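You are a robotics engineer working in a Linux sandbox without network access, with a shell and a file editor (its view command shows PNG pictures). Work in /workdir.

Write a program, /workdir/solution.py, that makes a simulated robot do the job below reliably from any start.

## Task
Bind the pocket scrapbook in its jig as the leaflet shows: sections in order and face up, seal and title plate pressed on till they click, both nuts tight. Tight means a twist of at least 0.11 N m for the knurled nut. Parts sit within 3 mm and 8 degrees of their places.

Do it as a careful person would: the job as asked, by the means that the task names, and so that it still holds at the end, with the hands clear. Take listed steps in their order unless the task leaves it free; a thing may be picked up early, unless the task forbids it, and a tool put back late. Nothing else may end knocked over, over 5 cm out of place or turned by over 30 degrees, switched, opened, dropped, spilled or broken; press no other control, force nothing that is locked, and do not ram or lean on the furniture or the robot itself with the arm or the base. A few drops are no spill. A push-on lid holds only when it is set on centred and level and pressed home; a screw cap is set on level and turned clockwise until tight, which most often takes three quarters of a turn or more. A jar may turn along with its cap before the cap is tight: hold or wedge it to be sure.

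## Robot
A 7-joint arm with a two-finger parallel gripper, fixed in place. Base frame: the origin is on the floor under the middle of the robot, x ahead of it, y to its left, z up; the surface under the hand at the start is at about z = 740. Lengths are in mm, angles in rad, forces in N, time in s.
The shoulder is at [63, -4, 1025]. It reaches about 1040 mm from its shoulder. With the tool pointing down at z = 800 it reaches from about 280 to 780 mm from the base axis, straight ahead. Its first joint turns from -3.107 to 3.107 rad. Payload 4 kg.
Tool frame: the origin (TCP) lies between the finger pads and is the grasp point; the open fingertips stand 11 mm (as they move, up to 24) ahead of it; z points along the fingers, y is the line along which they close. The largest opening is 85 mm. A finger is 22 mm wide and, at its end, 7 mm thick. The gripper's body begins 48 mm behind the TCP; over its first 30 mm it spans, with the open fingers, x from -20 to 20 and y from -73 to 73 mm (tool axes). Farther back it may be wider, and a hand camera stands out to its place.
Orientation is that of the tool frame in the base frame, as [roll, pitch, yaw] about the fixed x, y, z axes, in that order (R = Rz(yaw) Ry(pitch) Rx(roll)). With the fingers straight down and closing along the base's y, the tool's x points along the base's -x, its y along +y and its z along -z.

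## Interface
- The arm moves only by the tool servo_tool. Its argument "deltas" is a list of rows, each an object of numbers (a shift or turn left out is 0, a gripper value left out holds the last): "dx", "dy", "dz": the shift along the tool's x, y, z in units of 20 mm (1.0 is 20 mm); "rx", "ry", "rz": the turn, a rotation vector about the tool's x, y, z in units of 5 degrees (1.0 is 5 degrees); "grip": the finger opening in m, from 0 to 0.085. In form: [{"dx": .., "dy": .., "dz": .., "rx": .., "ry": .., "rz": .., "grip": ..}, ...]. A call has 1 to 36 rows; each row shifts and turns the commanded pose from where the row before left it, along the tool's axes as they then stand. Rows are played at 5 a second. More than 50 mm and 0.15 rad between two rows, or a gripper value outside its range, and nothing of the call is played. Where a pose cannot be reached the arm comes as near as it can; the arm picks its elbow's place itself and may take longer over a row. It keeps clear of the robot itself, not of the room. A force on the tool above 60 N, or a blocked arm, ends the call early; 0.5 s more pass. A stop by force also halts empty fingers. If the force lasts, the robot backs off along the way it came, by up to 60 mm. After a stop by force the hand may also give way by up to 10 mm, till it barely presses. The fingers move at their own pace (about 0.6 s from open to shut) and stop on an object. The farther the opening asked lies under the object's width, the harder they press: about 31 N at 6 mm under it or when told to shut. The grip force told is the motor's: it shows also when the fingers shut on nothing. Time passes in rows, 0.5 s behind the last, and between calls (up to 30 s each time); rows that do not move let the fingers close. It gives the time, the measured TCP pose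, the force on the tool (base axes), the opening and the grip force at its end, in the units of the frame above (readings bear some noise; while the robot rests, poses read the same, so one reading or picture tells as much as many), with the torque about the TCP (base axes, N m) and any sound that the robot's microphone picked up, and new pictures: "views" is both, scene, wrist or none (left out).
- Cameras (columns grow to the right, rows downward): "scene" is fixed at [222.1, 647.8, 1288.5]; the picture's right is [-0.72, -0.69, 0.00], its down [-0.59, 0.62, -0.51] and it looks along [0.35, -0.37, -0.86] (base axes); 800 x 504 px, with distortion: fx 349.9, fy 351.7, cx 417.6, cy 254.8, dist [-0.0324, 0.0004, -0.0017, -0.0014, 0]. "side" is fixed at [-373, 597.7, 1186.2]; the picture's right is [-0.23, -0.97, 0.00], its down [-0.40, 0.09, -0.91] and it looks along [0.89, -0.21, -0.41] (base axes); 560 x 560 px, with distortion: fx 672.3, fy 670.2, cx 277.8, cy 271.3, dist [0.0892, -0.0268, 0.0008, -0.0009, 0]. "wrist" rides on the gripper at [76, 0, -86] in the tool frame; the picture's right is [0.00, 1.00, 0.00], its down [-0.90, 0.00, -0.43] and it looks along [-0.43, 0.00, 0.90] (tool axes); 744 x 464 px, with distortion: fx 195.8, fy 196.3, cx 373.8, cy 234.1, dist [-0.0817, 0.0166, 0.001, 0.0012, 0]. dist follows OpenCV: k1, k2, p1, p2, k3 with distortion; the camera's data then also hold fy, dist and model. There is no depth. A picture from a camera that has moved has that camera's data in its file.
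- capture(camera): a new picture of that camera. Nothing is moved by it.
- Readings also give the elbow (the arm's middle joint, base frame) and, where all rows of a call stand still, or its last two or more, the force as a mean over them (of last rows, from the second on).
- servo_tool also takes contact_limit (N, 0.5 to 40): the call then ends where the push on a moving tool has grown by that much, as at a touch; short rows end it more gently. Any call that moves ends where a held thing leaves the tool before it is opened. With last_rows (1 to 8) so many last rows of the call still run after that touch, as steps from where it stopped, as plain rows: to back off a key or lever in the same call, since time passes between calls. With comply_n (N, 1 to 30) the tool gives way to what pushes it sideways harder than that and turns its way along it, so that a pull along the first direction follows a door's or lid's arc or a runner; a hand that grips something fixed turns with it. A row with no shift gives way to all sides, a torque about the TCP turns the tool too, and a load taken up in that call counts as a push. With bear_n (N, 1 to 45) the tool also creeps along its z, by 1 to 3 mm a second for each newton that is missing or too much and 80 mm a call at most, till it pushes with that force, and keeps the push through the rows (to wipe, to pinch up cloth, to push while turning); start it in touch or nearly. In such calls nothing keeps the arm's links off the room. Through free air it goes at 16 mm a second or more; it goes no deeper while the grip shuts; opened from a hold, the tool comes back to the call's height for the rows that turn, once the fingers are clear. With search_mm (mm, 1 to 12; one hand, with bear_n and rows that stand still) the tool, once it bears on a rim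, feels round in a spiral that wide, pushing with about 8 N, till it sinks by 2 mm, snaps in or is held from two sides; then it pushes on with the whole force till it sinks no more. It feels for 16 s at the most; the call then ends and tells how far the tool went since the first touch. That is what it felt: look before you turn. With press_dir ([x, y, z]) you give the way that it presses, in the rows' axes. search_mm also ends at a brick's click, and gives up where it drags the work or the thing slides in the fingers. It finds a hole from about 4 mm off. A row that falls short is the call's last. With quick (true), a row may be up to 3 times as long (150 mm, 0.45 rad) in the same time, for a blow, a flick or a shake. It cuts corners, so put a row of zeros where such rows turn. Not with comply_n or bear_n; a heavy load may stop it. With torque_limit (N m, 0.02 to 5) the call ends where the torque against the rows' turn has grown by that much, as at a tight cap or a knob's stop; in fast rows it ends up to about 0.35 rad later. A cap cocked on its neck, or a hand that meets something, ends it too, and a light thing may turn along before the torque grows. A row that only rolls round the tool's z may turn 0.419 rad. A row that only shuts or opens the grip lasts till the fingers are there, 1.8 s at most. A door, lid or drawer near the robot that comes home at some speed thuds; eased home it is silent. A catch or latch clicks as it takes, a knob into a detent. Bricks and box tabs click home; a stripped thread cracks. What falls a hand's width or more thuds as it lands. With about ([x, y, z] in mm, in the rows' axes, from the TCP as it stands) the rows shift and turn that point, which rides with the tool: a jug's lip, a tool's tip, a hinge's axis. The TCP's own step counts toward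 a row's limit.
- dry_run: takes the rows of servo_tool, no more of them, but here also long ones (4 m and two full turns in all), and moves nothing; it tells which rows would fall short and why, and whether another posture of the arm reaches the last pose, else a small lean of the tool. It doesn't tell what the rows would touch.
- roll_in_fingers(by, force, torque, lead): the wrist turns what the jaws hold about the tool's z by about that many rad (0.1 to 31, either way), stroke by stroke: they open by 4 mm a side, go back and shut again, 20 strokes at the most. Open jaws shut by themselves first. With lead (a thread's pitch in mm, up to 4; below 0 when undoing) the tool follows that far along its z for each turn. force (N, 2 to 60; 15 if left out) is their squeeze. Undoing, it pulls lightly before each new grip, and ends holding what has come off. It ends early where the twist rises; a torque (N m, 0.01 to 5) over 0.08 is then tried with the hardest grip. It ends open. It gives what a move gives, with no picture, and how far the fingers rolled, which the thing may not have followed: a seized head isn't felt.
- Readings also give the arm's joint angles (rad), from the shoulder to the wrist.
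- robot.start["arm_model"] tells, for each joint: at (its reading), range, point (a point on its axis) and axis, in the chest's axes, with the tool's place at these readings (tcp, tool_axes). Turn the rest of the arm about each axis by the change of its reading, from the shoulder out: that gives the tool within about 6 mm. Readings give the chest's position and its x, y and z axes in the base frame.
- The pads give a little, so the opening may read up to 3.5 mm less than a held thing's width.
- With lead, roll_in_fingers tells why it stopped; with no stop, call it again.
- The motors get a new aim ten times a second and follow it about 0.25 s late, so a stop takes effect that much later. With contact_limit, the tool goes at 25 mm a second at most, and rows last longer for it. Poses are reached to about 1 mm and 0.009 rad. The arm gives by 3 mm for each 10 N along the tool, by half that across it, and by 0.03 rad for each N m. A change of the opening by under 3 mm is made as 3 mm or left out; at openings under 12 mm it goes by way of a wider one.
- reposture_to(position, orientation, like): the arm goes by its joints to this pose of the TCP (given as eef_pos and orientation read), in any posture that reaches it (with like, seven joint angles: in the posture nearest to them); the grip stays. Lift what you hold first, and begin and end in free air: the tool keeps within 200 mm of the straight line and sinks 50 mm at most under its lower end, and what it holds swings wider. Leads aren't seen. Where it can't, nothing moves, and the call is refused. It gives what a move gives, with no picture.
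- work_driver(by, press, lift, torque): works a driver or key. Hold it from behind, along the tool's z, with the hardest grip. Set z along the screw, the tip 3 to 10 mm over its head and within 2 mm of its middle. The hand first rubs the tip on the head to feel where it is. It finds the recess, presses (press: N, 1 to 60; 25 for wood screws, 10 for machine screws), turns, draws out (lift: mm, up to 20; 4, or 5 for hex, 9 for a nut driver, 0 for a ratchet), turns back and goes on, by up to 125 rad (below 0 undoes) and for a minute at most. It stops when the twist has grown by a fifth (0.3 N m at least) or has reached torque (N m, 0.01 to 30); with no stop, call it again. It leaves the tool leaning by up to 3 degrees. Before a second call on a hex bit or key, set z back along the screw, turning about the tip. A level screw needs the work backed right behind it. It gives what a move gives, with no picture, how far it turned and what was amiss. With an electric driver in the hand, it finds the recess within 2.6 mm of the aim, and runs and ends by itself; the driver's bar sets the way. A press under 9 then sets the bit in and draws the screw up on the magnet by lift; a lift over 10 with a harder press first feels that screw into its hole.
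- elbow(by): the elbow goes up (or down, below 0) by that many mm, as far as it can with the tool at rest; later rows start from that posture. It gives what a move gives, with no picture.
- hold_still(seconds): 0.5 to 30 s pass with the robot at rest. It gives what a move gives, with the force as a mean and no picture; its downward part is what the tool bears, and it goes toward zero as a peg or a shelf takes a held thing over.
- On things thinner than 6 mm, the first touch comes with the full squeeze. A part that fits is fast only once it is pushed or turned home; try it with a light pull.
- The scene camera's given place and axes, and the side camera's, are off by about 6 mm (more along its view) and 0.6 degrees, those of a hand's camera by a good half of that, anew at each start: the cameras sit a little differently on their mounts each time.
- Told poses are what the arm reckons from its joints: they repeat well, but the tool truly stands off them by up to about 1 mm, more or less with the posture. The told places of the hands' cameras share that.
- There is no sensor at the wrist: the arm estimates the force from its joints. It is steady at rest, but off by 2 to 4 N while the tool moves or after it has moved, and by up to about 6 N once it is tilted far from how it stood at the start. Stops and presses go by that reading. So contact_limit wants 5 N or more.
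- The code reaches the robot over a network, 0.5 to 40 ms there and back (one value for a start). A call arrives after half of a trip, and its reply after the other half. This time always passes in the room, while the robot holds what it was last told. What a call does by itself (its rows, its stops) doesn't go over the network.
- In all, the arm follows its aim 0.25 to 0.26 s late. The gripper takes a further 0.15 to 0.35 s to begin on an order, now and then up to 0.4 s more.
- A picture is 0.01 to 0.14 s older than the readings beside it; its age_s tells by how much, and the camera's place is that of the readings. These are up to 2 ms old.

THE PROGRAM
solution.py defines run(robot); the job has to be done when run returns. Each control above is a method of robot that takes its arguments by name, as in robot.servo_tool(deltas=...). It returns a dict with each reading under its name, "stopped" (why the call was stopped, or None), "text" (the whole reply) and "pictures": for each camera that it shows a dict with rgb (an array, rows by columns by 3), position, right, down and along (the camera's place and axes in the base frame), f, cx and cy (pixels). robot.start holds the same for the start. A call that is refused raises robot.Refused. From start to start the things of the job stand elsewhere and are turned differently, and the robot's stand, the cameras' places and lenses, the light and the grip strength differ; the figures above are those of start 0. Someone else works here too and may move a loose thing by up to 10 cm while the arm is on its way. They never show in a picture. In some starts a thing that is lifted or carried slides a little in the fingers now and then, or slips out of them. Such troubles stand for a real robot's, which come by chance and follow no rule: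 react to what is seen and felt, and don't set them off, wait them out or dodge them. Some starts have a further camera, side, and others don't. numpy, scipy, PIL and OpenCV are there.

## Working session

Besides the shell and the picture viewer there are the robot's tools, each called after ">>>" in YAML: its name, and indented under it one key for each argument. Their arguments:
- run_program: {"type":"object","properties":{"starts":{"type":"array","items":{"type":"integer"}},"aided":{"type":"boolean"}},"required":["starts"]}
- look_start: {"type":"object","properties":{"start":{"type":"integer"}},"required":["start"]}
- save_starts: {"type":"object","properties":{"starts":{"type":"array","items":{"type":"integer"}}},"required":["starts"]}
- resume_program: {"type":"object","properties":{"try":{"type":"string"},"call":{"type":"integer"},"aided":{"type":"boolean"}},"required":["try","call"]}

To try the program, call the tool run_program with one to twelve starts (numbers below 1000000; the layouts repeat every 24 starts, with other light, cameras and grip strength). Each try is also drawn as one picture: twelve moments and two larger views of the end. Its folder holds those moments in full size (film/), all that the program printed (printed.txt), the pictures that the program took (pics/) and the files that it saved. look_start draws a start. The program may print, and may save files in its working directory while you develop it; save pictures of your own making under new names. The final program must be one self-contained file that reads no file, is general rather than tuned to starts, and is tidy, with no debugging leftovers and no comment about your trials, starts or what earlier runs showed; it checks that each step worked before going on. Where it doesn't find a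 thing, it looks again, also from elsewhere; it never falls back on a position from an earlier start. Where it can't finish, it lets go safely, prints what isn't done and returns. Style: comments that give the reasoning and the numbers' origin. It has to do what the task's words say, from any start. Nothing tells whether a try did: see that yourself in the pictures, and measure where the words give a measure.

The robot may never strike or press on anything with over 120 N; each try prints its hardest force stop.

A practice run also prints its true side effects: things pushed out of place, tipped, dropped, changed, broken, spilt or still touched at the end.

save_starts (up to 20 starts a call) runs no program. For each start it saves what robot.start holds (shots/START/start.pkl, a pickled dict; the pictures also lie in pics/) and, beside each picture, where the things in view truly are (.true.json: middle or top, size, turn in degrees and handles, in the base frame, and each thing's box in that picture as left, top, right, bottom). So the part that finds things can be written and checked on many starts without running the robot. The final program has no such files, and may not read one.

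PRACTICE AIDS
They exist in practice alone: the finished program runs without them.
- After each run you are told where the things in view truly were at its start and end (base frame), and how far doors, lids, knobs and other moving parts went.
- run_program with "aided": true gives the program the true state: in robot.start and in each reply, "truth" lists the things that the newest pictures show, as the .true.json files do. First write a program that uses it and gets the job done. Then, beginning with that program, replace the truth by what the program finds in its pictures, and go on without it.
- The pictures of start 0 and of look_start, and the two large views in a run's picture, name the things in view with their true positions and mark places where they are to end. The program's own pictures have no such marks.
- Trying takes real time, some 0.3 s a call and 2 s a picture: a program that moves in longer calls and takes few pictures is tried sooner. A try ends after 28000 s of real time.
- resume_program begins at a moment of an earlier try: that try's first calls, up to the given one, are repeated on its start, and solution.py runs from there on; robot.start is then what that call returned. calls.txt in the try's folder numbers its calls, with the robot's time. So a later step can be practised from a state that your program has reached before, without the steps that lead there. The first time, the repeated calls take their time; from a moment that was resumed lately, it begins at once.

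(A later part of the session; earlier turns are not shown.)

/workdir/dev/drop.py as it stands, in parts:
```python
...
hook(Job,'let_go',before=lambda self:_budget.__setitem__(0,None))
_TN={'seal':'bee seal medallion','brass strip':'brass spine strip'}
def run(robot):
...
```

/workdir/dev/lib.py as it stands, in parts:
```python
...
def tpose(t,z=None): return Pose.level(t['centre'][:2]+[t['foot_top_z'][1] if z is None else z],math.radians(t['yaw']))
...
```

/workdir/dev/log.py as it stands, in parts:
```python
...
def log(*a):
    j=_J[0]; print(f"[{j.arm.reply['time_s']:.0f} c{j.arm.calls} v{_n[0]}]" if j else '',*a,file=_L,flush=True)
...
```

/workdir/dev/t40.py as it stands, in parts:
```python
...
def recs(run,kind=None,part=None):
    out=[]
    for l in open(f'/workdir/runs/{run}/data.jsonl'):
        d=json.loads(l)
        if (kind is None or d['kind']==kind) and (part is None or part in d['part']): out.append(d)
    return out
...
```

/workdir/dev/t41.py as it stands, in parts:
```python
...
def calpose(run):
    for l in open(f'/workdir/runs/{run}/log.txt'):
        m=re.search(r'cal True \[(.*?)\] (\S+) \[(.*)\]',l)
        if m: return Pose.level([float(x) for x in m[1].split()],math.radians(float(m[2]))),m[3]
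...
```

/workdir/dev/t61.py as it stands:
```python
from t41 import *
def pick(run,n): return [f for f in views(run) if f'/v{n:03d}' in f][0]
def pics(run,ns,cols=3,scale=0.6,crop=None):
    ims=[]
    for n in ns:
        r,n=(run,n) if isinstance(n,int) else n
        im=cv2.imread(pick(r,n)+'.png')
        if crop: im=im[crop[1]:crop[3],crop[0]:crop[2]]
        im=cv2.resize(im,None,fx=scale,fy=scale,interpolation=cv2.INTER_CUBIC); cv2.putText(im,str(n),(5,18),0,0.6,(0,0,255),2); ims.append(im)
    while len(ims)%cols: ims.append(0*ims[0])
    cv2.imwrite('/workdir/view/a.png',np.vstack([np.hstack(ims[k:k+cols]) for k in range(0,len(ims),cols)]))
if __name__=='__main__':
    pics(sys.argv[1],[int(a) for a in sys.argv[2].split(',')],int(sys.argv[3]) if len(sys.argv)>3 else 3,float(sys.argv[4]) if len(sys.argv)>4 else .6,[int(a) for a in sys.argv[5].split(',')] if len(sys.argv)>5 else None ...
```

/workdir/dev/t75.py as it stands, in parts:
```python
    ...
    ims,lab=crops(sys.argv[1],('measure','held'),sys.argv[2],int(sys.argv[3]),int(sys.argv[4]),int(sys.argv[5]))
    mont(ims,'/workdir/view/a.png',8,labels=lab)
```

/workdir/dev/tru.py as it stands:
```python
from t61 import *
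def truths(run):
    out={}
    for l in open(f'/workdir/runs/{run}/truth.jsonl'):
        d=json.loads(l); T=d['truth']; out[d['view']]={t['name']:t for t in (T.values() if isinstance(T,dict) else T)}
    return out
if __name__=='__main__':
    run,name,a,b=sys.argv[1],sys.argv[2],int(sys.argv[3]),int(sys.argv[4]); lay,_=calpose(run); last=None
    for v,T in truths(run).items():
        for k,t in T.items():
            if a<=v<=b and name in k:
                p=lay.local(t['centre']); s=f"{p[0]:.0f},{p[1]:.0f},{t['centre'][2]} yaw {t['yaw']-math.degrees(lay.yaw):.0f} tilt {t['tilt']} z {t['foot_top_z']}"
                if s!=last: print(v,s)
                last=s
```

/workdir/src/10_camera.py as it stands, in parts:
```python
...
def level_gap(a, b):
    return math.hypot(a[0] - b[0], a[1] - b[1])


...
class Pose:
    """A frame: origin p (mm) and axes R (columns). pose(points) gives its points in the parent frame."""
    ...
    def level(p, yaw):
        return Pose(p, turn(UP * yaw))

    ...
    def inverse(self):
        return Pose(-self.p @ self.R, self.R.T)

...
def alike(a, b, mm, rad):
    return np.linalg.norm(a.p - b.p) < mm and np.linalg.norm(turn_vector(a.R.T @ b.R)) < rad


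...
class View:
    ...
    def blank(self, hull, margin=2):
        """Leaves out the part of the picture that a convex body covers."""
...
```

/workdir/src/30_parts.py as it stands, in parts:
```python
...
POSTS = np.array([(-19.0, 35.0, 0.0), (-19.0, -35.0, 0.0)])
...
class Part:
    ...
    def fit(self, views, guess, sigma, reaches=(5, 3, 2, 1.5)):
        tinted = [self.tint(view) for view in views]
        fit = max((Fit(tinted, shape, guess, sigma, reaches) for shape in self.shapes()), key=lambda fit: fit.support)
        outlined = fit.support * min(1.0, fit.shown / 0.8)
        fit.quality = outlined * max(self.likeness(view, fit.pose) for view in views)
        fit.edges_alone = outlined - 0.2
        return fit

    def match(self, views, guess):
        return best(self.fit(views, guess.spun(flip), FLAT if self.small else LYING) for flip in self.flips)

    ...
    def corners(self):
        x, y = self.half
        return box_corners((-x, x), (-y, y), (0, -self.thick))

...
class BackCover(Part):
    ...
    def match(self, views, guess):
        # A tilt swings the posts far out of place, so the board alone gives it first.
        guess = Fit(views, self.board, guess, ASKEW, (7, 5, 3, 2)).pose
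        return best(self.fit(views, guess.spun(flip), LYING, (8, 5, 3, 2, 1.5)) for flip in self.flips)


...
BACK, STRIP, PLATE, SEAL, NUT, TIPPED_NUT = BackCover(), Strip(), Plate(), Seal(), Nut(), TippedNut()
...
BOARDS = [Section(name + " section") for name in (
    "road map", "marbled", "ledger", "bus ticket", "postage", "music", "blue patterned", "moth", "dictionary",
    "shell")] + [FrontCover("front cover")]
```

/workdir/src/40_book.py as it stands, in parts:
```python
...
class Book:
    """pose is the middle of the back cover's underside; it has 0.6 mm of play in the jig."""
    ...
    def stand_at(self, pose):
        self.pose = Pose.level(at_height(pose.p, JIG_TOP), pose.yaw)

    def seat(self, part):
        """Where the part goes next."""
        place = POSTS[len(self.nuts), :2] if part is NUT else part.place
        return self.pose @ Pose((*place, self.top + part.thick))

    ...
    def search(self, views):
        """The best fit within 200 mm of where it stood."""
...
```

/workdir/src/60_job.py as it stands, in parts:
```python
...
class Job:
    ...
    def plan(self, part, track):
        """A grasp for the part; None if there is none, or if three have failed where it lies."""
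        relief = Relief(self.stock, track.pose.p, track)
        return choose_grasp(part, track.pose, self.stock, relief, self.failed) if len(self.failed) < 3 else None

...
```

```bash
cd /workdir/dev; cat > t80.py <<'E'
# book check in the pictures taken with a load: support at the true pose and at shifted ones
from t61 import *
names={b.name:b for b in BOARDS+[STRIP,PLATE,SEAL,NUT,BACK]}
def offers(run,vmax):
    lay,_=calpose(run); book=Book(lay); recs={}
    for l in open(f'/workdir/runs/{run}/data.jsonl'):
        d=json.loads(l)
        if d['kind']=='held': recs[int(d['view'][1:4])]=d
    cur=None
    for l in open(f'/workdir/runs/{run}/log.txt'):
        m=re.match(r'\[\d+ c\d+ v(\d+)\]',l)
        if not m: continue
        v=int(m[1])
        if v>vmax or 'FAILED' in l: return
        m=re.search(r'== (\w+) ?(.*?) ?cpu',l)
        if m:
            if cur in (PLATE,SEAL): book.emblems.append(cur)
            elif cur is NUT: book.nuts.append(POSTS[len(book.nuts)])
            elif cur: book.layers.append(cur)
            cur=names.get(m[2]) or {'lay_back_cover':BACK,'screw_on_nut':NUT}.get(m[1])
        m=re.search(r'   book \((\S+),(\S+),\S+ y(\S+) ',l)
        if m and v>8: book.stand_at(lay@Pose.level((float(m[1]),float(m[2]),0),math.radians(float(m[3]))))
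        if '  hold ' in l and v-1 in recs:
            d=recs[v-1]; pose=Pose(d['p'],d['R']); part=names[d['part']]
            view=lv(pick(run,v-1),None); view.blank(pose(part.corners()))
            yield v-1,part,book,view,pose
if __name__=='__main__':
  for run,vmax in [a.split(':') for a in sys.argv[1:]]:
    out=[]
    for v,part,book,view,pose in offers(run,int(vmax)):
        gap=level_gap(pose.p,book.seat(part).p)
        if 10<gap<100 or gap>200: continue
        f=book.fit([view],book.pose); d=book.pose.inverse()@f.pose
        bad=[]
        for sh in ((20,5,0),(-8,-25,0),(-50,17,0),(5,40,0)):
            g=book.pose@Pose(sh); h=book.fit([view],g); bad.append(h.support if alike(h.pose,g,3,0.04) else 0)
        out.append(f"{part.name[:3]}{'' if gap<10 else '@%d'%gap} {f.support:.2f}/{f.shown:.2f} {np.linalg.norm(d.p):.1f} b{max(bad):.2f}")
    print(run,' | '.join(out))
E
python t80.py 031_start121:208 031_start126:400 031_start127:71
```

```text
031_start121 bac@168 0.05/0.33 1.3 b0.18 | bac 0.79/0.61 0.4 b0.22 | roa@189 0.75/0.36 1.5 b0.13 | roa@189 0.77/0.34 1.7 b0.15 | roa 0.84/0.11 0.4 b0.37 | roa 0.85/0.10 0.1 b0.39 | mar 0.78/0.09 0.7 b0.26 | mar 0.75/0.08 0.9 b0.54 | led 0.76/0.08 0.7 b0.41 | led 0.80/0.06 0.9 b0.46 | bus@136 0.81/0.54 1.6 b0.30 | bus@132 0.80/0.70 1.6 b0.30 | bus 0.86/0.09 0.4 b0.52 | bus 0.79/0.07 0.7 b0.49 | pos 0.74/0.11 0.5 b0.47 | pos 0.75/0.09 0.5 b0.49 | mus 0.86/0.11 0.2 b0.37 | mus 0.81/0.10 0.2 b0.38 | blu@102 0.76/0.35 2.2 b0.32 | blu 0.83/0.11 0.4 b0.46 | blu 0.79/0.10 0.4 b0.40 | mot 0.81/0.12 0.2 b0.32 | mot 0.85/0.11 0.1 b0.43 | dic 0.82/0.11 0.5 b0.38 | dic 0.84/0.12 0.3 b0.43 | she 0.91/0.15 0.4 b0.41 | she 0.87/0.14 0.8 b0.39 | fro@166 0.74/0.13 1.2 b0.22 | fro 0.81/0.14 0.4 b0.32 | fro 0.84/0.11 0.8 b0.40 | tit 0.77/0.63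 0.7 b0.55 | sea@163 0.61/0.24 1.1 b0.30 | sea 0.65/0.46 0.4 b0.36 | bra@102 0.77/0.51 2.0 b0.37 | bra@119 0.59/0.54 2.6 b0.49 | bra 0.71/0.43 0.6 b0.50 | bra 0.81/0.41 0.8 b0.34 | nut@147 0.68/0.07 1.5 b0.23 | nut 0.80/0.40 1.0 b0.59 | nut@128 0.75/0.13 2.5 b0.44 | nut 0.66/0.73 1.0 b0.41 | nut 0.66/0.76 0.8 b0.50 | nut 0.65/0.76 0.9 b0.45 | nut 0.68/0.76 0.9 b0.42
031_start126 bac 0.89/0.51 0.3 b0.20 | roa 0.90/0.03 0.4 b0.22 | roa 0.89/0.05 0.3 b0.23 | mar 0.76/0.06 1.0 b0.35 | mar 0.90/0.07 0.5 b0.49 | led 0.74/0.07 0.7 b0.34 | led 0.75/0.08 0.6 b0.46 | bus@122 0.81/0.77 1.0 b0.18 | bus@135 0.77/0.27 0.4 b0.19 | bus 0.78/0.07 0.4 b0.36 | bus 0.79/0.09 0.3 b0.41 | pos 0.86/0.06 0.7 b0.34 | pos 0.87/0.08 0.8 b0.19 | mus 0.82/0.10 0.4 b0.31 | blu@118 0.77/0.34 1.5 b0.35 | blu 0.80/0.08 0.8 b0.35 | blu 0.84/0.11 1.0 b0.44 | mot@182 0.59/0.07 1.3 b0.38 | mot 0.77/0.09 0.4 b0.36 | mot 0.80/0.11 0.6 b0.48 | dic 0.86/0.09 0.3 b0.27 | dic 0.85/0.13 0.5 b0.25 | she 0.78/0.12 0.7 b0.33 | she 0.87/0.15 0.4 b0.44 | fro@159 0.80/0.14 0.6 b0.37 | fro@101 0.63/0.17 0.7 b0.23 | fro@122 0.67/0.25 0.9 b0.29 | fro 0.84/0.12 0.4 b0.24 | fro 0.84/0.15 0.3 b0.37 | tit@186 0.80/0.49 1.0 b0.21 | tit@131 0.51/0.26 0.6 b0.25 | tit 0.79/0.57 0.4 b0.39 | sea@160 0.68/0.19 1.3 b0.23
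031_start127 bac 0.92/0.51 0.2 b0.19 | roa 0.88/0.04 0.2 b0.22 | roa 0.87/0.05 0.4 b0.31 | mar 0.68/0.10 0.4 b0.31 | mar 0.69/0.09 0.4 b0.31 | bus@138 0.66/0.72 1.6 b0.20 | pos 0.34/0.09 1.2 b0.70 | pos 0.34/0.10 0.5 b0.70
```

```bash
cd /workdir/dev; cat > t81.py <<'E'
from tru import *
def closeups():
    for f in sorted(glob.glob('/workdir/runs/031*/v*_look_at_seal.png')):
        run=f.split('/')[3]; n=int(f.split('/')[-1][1:4]); t=truths(run)[n].get('bee seal medallion')
        yield run,n,lv(f[:-4],None),t
if __name__=='__main__':
    ims=[];raw=[]
    for run,n,v,t in closeups():
        lay,_=calpose(run); print(run,n,t['centre'],t['yaw'],t['tilt'],t['foot_top_z'],round(t['yaw']-math.degrees(lay.yaw),1),v.camera.p[2].round())
        p=tpose(t,t['foot_top_z'][1]-1); rgb,_,_=v.plan(p,(17,17),0.125); ims.append(rgb[::-1,:,::-1].clip(0,255).astype(np.uint8))
        r=np.clip(rgb[::-1,:,0],0,255); c=r[60:-60,60:-60]; raw.append(np.repeat(np.clip((r-c.min())/(np.percentile(c,99)-c.min())*255,0,255)[...,None],3,-1).astype(np.uint8))
    cv2.imwrite('/workdir/view/a.png',np.vstack([np.hstack(ims),np.hstack(raw)]))
E
python t81.py
```

```text
031_start120 612 [436.0, 447.0, 808.0] -7.0 5 [803.0, 813.0] -7.0 871.0
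031_start120 621 [432.0, 448.0, 808.0] -13.0 0 [805.0, 811.0] -13.1 871.0
031_start121 166 [454.0, 472.0, 813.0] -9.0 0 [809.0, 816.0] -8.9 873.0
031_start123 290 [362.0, -482.0, 808.0] -140.0 0 [805.0, 811.0] -5.1 868.0
031_start124 266 [447.0, -385.0, 808.0] -89.0 0 [805.0, 811.0] 1.2 874.0
031_start125 887 [398.0, 423.0, 799.0] 1.0 0 [796.0, 803.0] -1.4 863.0
031_start127 599 [275.0, 525.0, 799.0] 5.0 0 [796.0, 803.0] -1.2 859.0
```

View /workdir/view/a.png

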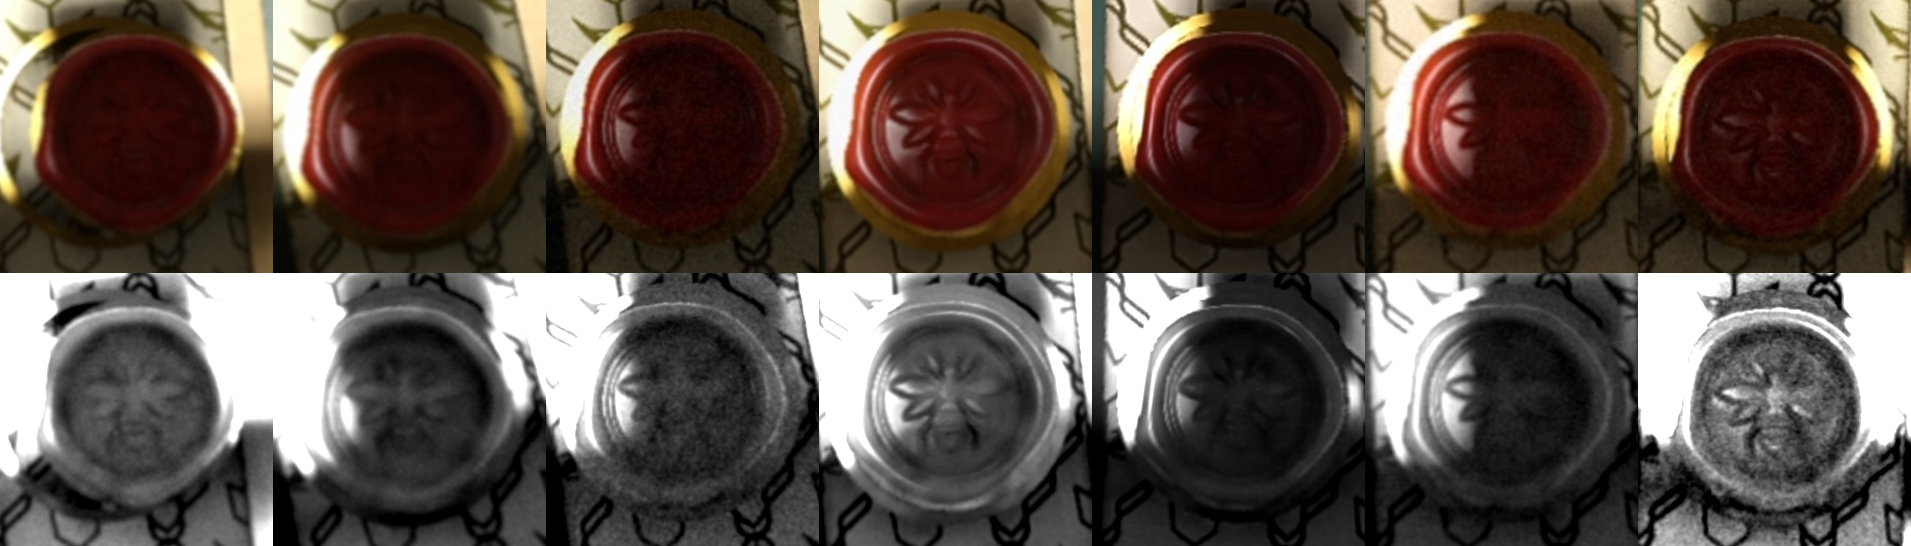

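```bash
cd /workdir; wc -l src/*; cat dev/build.sh; cat /tmp/ed.py; cat src/00_head.py src/20_arm.py
```

```text
    13 src/00_head.py
   361 src/10_camera.py
    58 src/15_search.py
   173 src/20_arm.py
   406 src/30_parts.py
    87 src/40_book.py
   217 src/50_stock.py
   140 src/57_grasp.py
   693 src/60_job.py
  2148 total
#!/bin/bash
# build.sh [extra files]: concatenates src/*.py (+extras) into solution.py
cd /workdir; cat src/*.py "$@" > solution.py; python -m py_compile solution.py && wc -l solution.py
def sub(f,a,b,n=1):
    f='/workdir/src/'+f; s=open(f).read(); assert s.count(a)>=1,(f,a); open(f,'w').write(s.replace(a,b) if n==0 else s.replace(a,b,n))
def cut(f,a,b,new):
    f='/workdir/src/'+f; s=open(f).read(); i=s.index(a); j=s.index(b,i+1) if b else len(s); open(f,'w').write(s[:i]+new+s[j:])
"""Binds the pocket scrapbook."""
import contextlib
import copy
import functools
import itertools
import math

import cv2
import numpy as np
from scipy.optimize import linear_sum_assignment
from scipy.spatial.transform import Rotation




# ---------------------------------------------------------------- the arm

ROW_MM, ROW_RAD = 20.0, math.radians(5)  # servo_tool's units
MOST_ROWS = 36
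SHOULDER = np.array([60.0, 0.0, 1025.0])
WRIST_TO_TCP = 309.5  # from the arm's model, as is the 735 mm of upper arm and forearm together
CAMERA_ON_HAND = np.array([76.0, 0.0, -86.0])
REACH = 720.0  # shoulder to wrist, with the elbow still a little bent
MOST_WRIST_ROLL = math.radians(150)  # the last joint ends at 175 degrees
TOUCH = 6.0  # N; the force reading errs by up to 4 N while the arm moves


class Setback(Exception):
    """A step went wrong in a way that another try may mend."""


class Missing(Setback):
    """A part is nowhere to be seen."""


def downward(angle):
    """Tool axes with the fingers straight down and the camera's side (tool x) at this angle."""
    return np.c_[heading(angle), np.cross(-UP, heading(angle)), -UP]


def stance(pose):
    """A tool pose's roll against the direction away from the shoulder, and its lean in its own axes."""
    axis = np.cross(-UP, pose.R[:, 2])
    lean = unit(axis) * math.atan2(np.linalg.norm(axis), -pose.R[2, 2])
    upright = turn(-lean) @ pose.R
    return wrap(bearing(upright[:, 0]) - bearing(pose.p - SHOULDER)), lean @ upright


def in_reach(tool):
    wrist = tool((0, 0, -WRIST_TO_TCP))
    return (np.linalg.norm(wrist - SHOULDER) <= REACH and level_gap(wrist, SHOULDER) > 230
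            and abs(stance(tool)[0]) < MOST_WRIST_ROLL - 0.3 * tool.tilt)


def drawn_in(tool):
    """The same pose, shifted level toward the shoulder as far as it takes to reach it."""
    wrist = tool((0, 0, -WRIST_TO_TCP)) - SHOULDER
    excess = math.hypot(*wrist[:2]) - math.sqrt((REACH + 5) ** 2 - wrist[2] ** 2)
    return tool.shifted(-max(excess, 0.0) * unit(at_height(wrist, 0)))


def between(a, b, step):
    """Poses along the straight line from a to b. The hand rolls the way round that the last joint allows."""
    (roll_a, lean_a), (roll_b, lean_b) = stance(a), stance(b)
    first = roll_a + bearing(a.p - SHOULDER)
    roll = roll_b - roll_a + wrap(bearing(b.p - SHOULDER) - bearing(a.p - SHOULDER))
    swing = abs(roll) + np.linalg.norm(lean_b - lean_a)
    count = max(1, math.ceil(max(np.linalg.norm(b.p - a.p) / step, swing / 0.13)))  # a row turns 0.15 rad at most
    return [Pose(a.p + s * (b.p - a.p), downward(first + s * roll) @ turn(lean_a + s * (lean_b - lean_a)))
            for s in np.arange(1, count + 1) / count]


class Arm:
    """The controls in terms of poses. aim is the commanded pose, from which the next rows count."""

    def __init__(self, robot):
        self.robot = robot
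        self.mount = np.zeros(6)
        self.clicked = False
        self.read(robot.start)
        self.aim = self.pose

    def read(self, reply):
        self.reply = reply
        self.pose = Pose(reply["eef_pos"], Rotation.from_euler("xyz", reply["orientation"]).as_matrix())
        self.opening, self.stopped = reply["opening"], reply.get("stopped") or ""
        self.strained = "out of reach" in reply.get("text", "")
        sounds = "".join(line for line in reply.get("text", "").splitlines() if line.startswith("heard"))
        self.clicked |= "snap" in sounds or "click" in sounds

    def rows(self, poses):
        rows = []
        for before, after in zip([self.aim] + poses, poses):
            step = np.r_[before.local(after.p) / ROW_MM, turn_vector(before.R.T @ after.R) / ROW_RAD]
            rows.append(dict(zip(("dx", "dy", "dz", "rx", "ry", "rz"), map(float, step))))
        return rows

    def play(self, poses, grip=None, **options):
        """Runs one row a pose. True if it ended at a touch that it was told to feel for."""
        far = not options and max(np.linalg.norm(pose.p - self.aim.p) for pose in poses) > 60
        count = 6 if far and max(pose.tilt for pose in poses) > 0.15 else MOST_ROWS
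        for first in range(0, len(poses), count):
            if far:
                self.raise_elbow()
            part = poses[first:first + count]
            rows = self.rows(part)
            if grip is not None:
                rows[0]["grip"] = float(np.clip(grip, 0, 85)) / 1000
            self.read(self.robot.servo_tool(deltas=rows, **options))
            self.aim = self.commanded([self.aim] + part, options)
            if self.stopped and options and "left the tool" not in self.stopped:
                return True
            if self.stopped or (self.strained and not alike(self.pose, part[-1], 5, 0.05)):
                raise Setback(self.stopped or "the arm can't get there")
        return False

    def swivel(self):
        """The angle by which the elbow stands aside from its highest place."""
        axis = unit(self.pose((0, 0, -WRIST_TO_TCP)) - SHOULDER)
        aside, elbow = unit(np.cross(UP, axis)), self.reply["elbow"] - SHOULDER
        return math.atan2(elbow @ aside, elbow @ np.cross(axis, aside))

    def raise_elbow(self):
        """The elbow drifts aside when the hand leans at long reach, and then the wrist's joints run out."""
        for _ in range(4):
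            if abs(self.swivel()) > 0.35:  # what MOST_WRIST_ROLL leaves to spare
                self.read(self.robot.elbow(by=100))

    def straighten(self):
        """Goes into the plain posture, with the elbow up and the wrist unrolled. It takes free air all round."""
        away = bearing(self.pose.p - SHOULDER)
        with contextlib.suppress(self.robot.Refused):
            self.read(self.robot.reposture_to(position=self.pose.p.tolist(), orientation=[math.pi, 0.0, away],
                                              like=[away, 0.3, 0.0, 1.5, 0.0, 1.3, 0.0]))
            self.aim = self.pose

    def commanded(self, poses, options):
        """Where the robot counts on from after a call along these poses."""
        if "row's line" in self.stopped:
            path = [pose for a, b in zip(poses, poses[1:]) for pose in between(a, b, 0.2)]
            return min(path, key=lambda pose: np.linalg.norm(pose.p - self.pose.p))
        last = poses[-1]
        if self.stopped or "bear_n" in options or np.linalg.norm(last.p - self.pose.p) > 5:
            return self.pose
        # The readings scatter about the commanded pose; leaning toward them keeps small errors from adding up.
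        return last.nudged(0.4 * np.r_[self.pose.p - last.p, turn_vector(self.pose.R @ last.R.T)])

    def move(self, *goals, step=35.0, **options):
        """Goes through the goals, step mm a row, and rests for a row so that a picture shows the last pose."""
        poses = [self.aim]
        for goal in goals:
            poses += map(drawn_in, between(poses[-1], goal, step))
        return self.play(poses[1:] + poses[-1:], **options)

    def feel(self, goal, step=3.0):
        """Goes slowly toward the goal; True if something was met on the way."""
        return self.move(goal, step=step, contact_limit=TOUCH)

    def rise(self, by, step=20.0):
        self.move(self.aim.shifted(by * UP), step=step)

    def settle(self, goal, within=0.4):
        """The joints stick and come to rest up to 1 mm off, elsewhere after each new approach of 3 mm or more."""
        for _ in range(6):
            self.move(goal.shifted(3 * UP), goal)
            twist = abs(turn_vector(self.pose.R @ goal.R.T)[2])
            if level_gap(self.pose.p, goal.p) + 20 * twist < within:
                break

    def grip(self, opening):
        self.play([self.aim], grip=opening)

    def bear(self, force, **options):
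        self.play([self.aim] * 4, bear_n=force, **options)

    def wipe(self, way, force):
        """Slides the fingertips this way over what they touch, pressing down on it."""
        self.play(between(self.aim, self.aim.shifted(way), 4.0), bear_n=force, press_dir=list(-self.aim.R[2]))

    def roll(self, **options):
        self.read(self.robot.roll_in_fingers(**options))
        self.aim = self.pose

    def look(self):
        picture = self.robot.capture(camera="wrist")["pictures"]["wrist"]
        return View(picture, self.mount, self.pose, self.opening)
```

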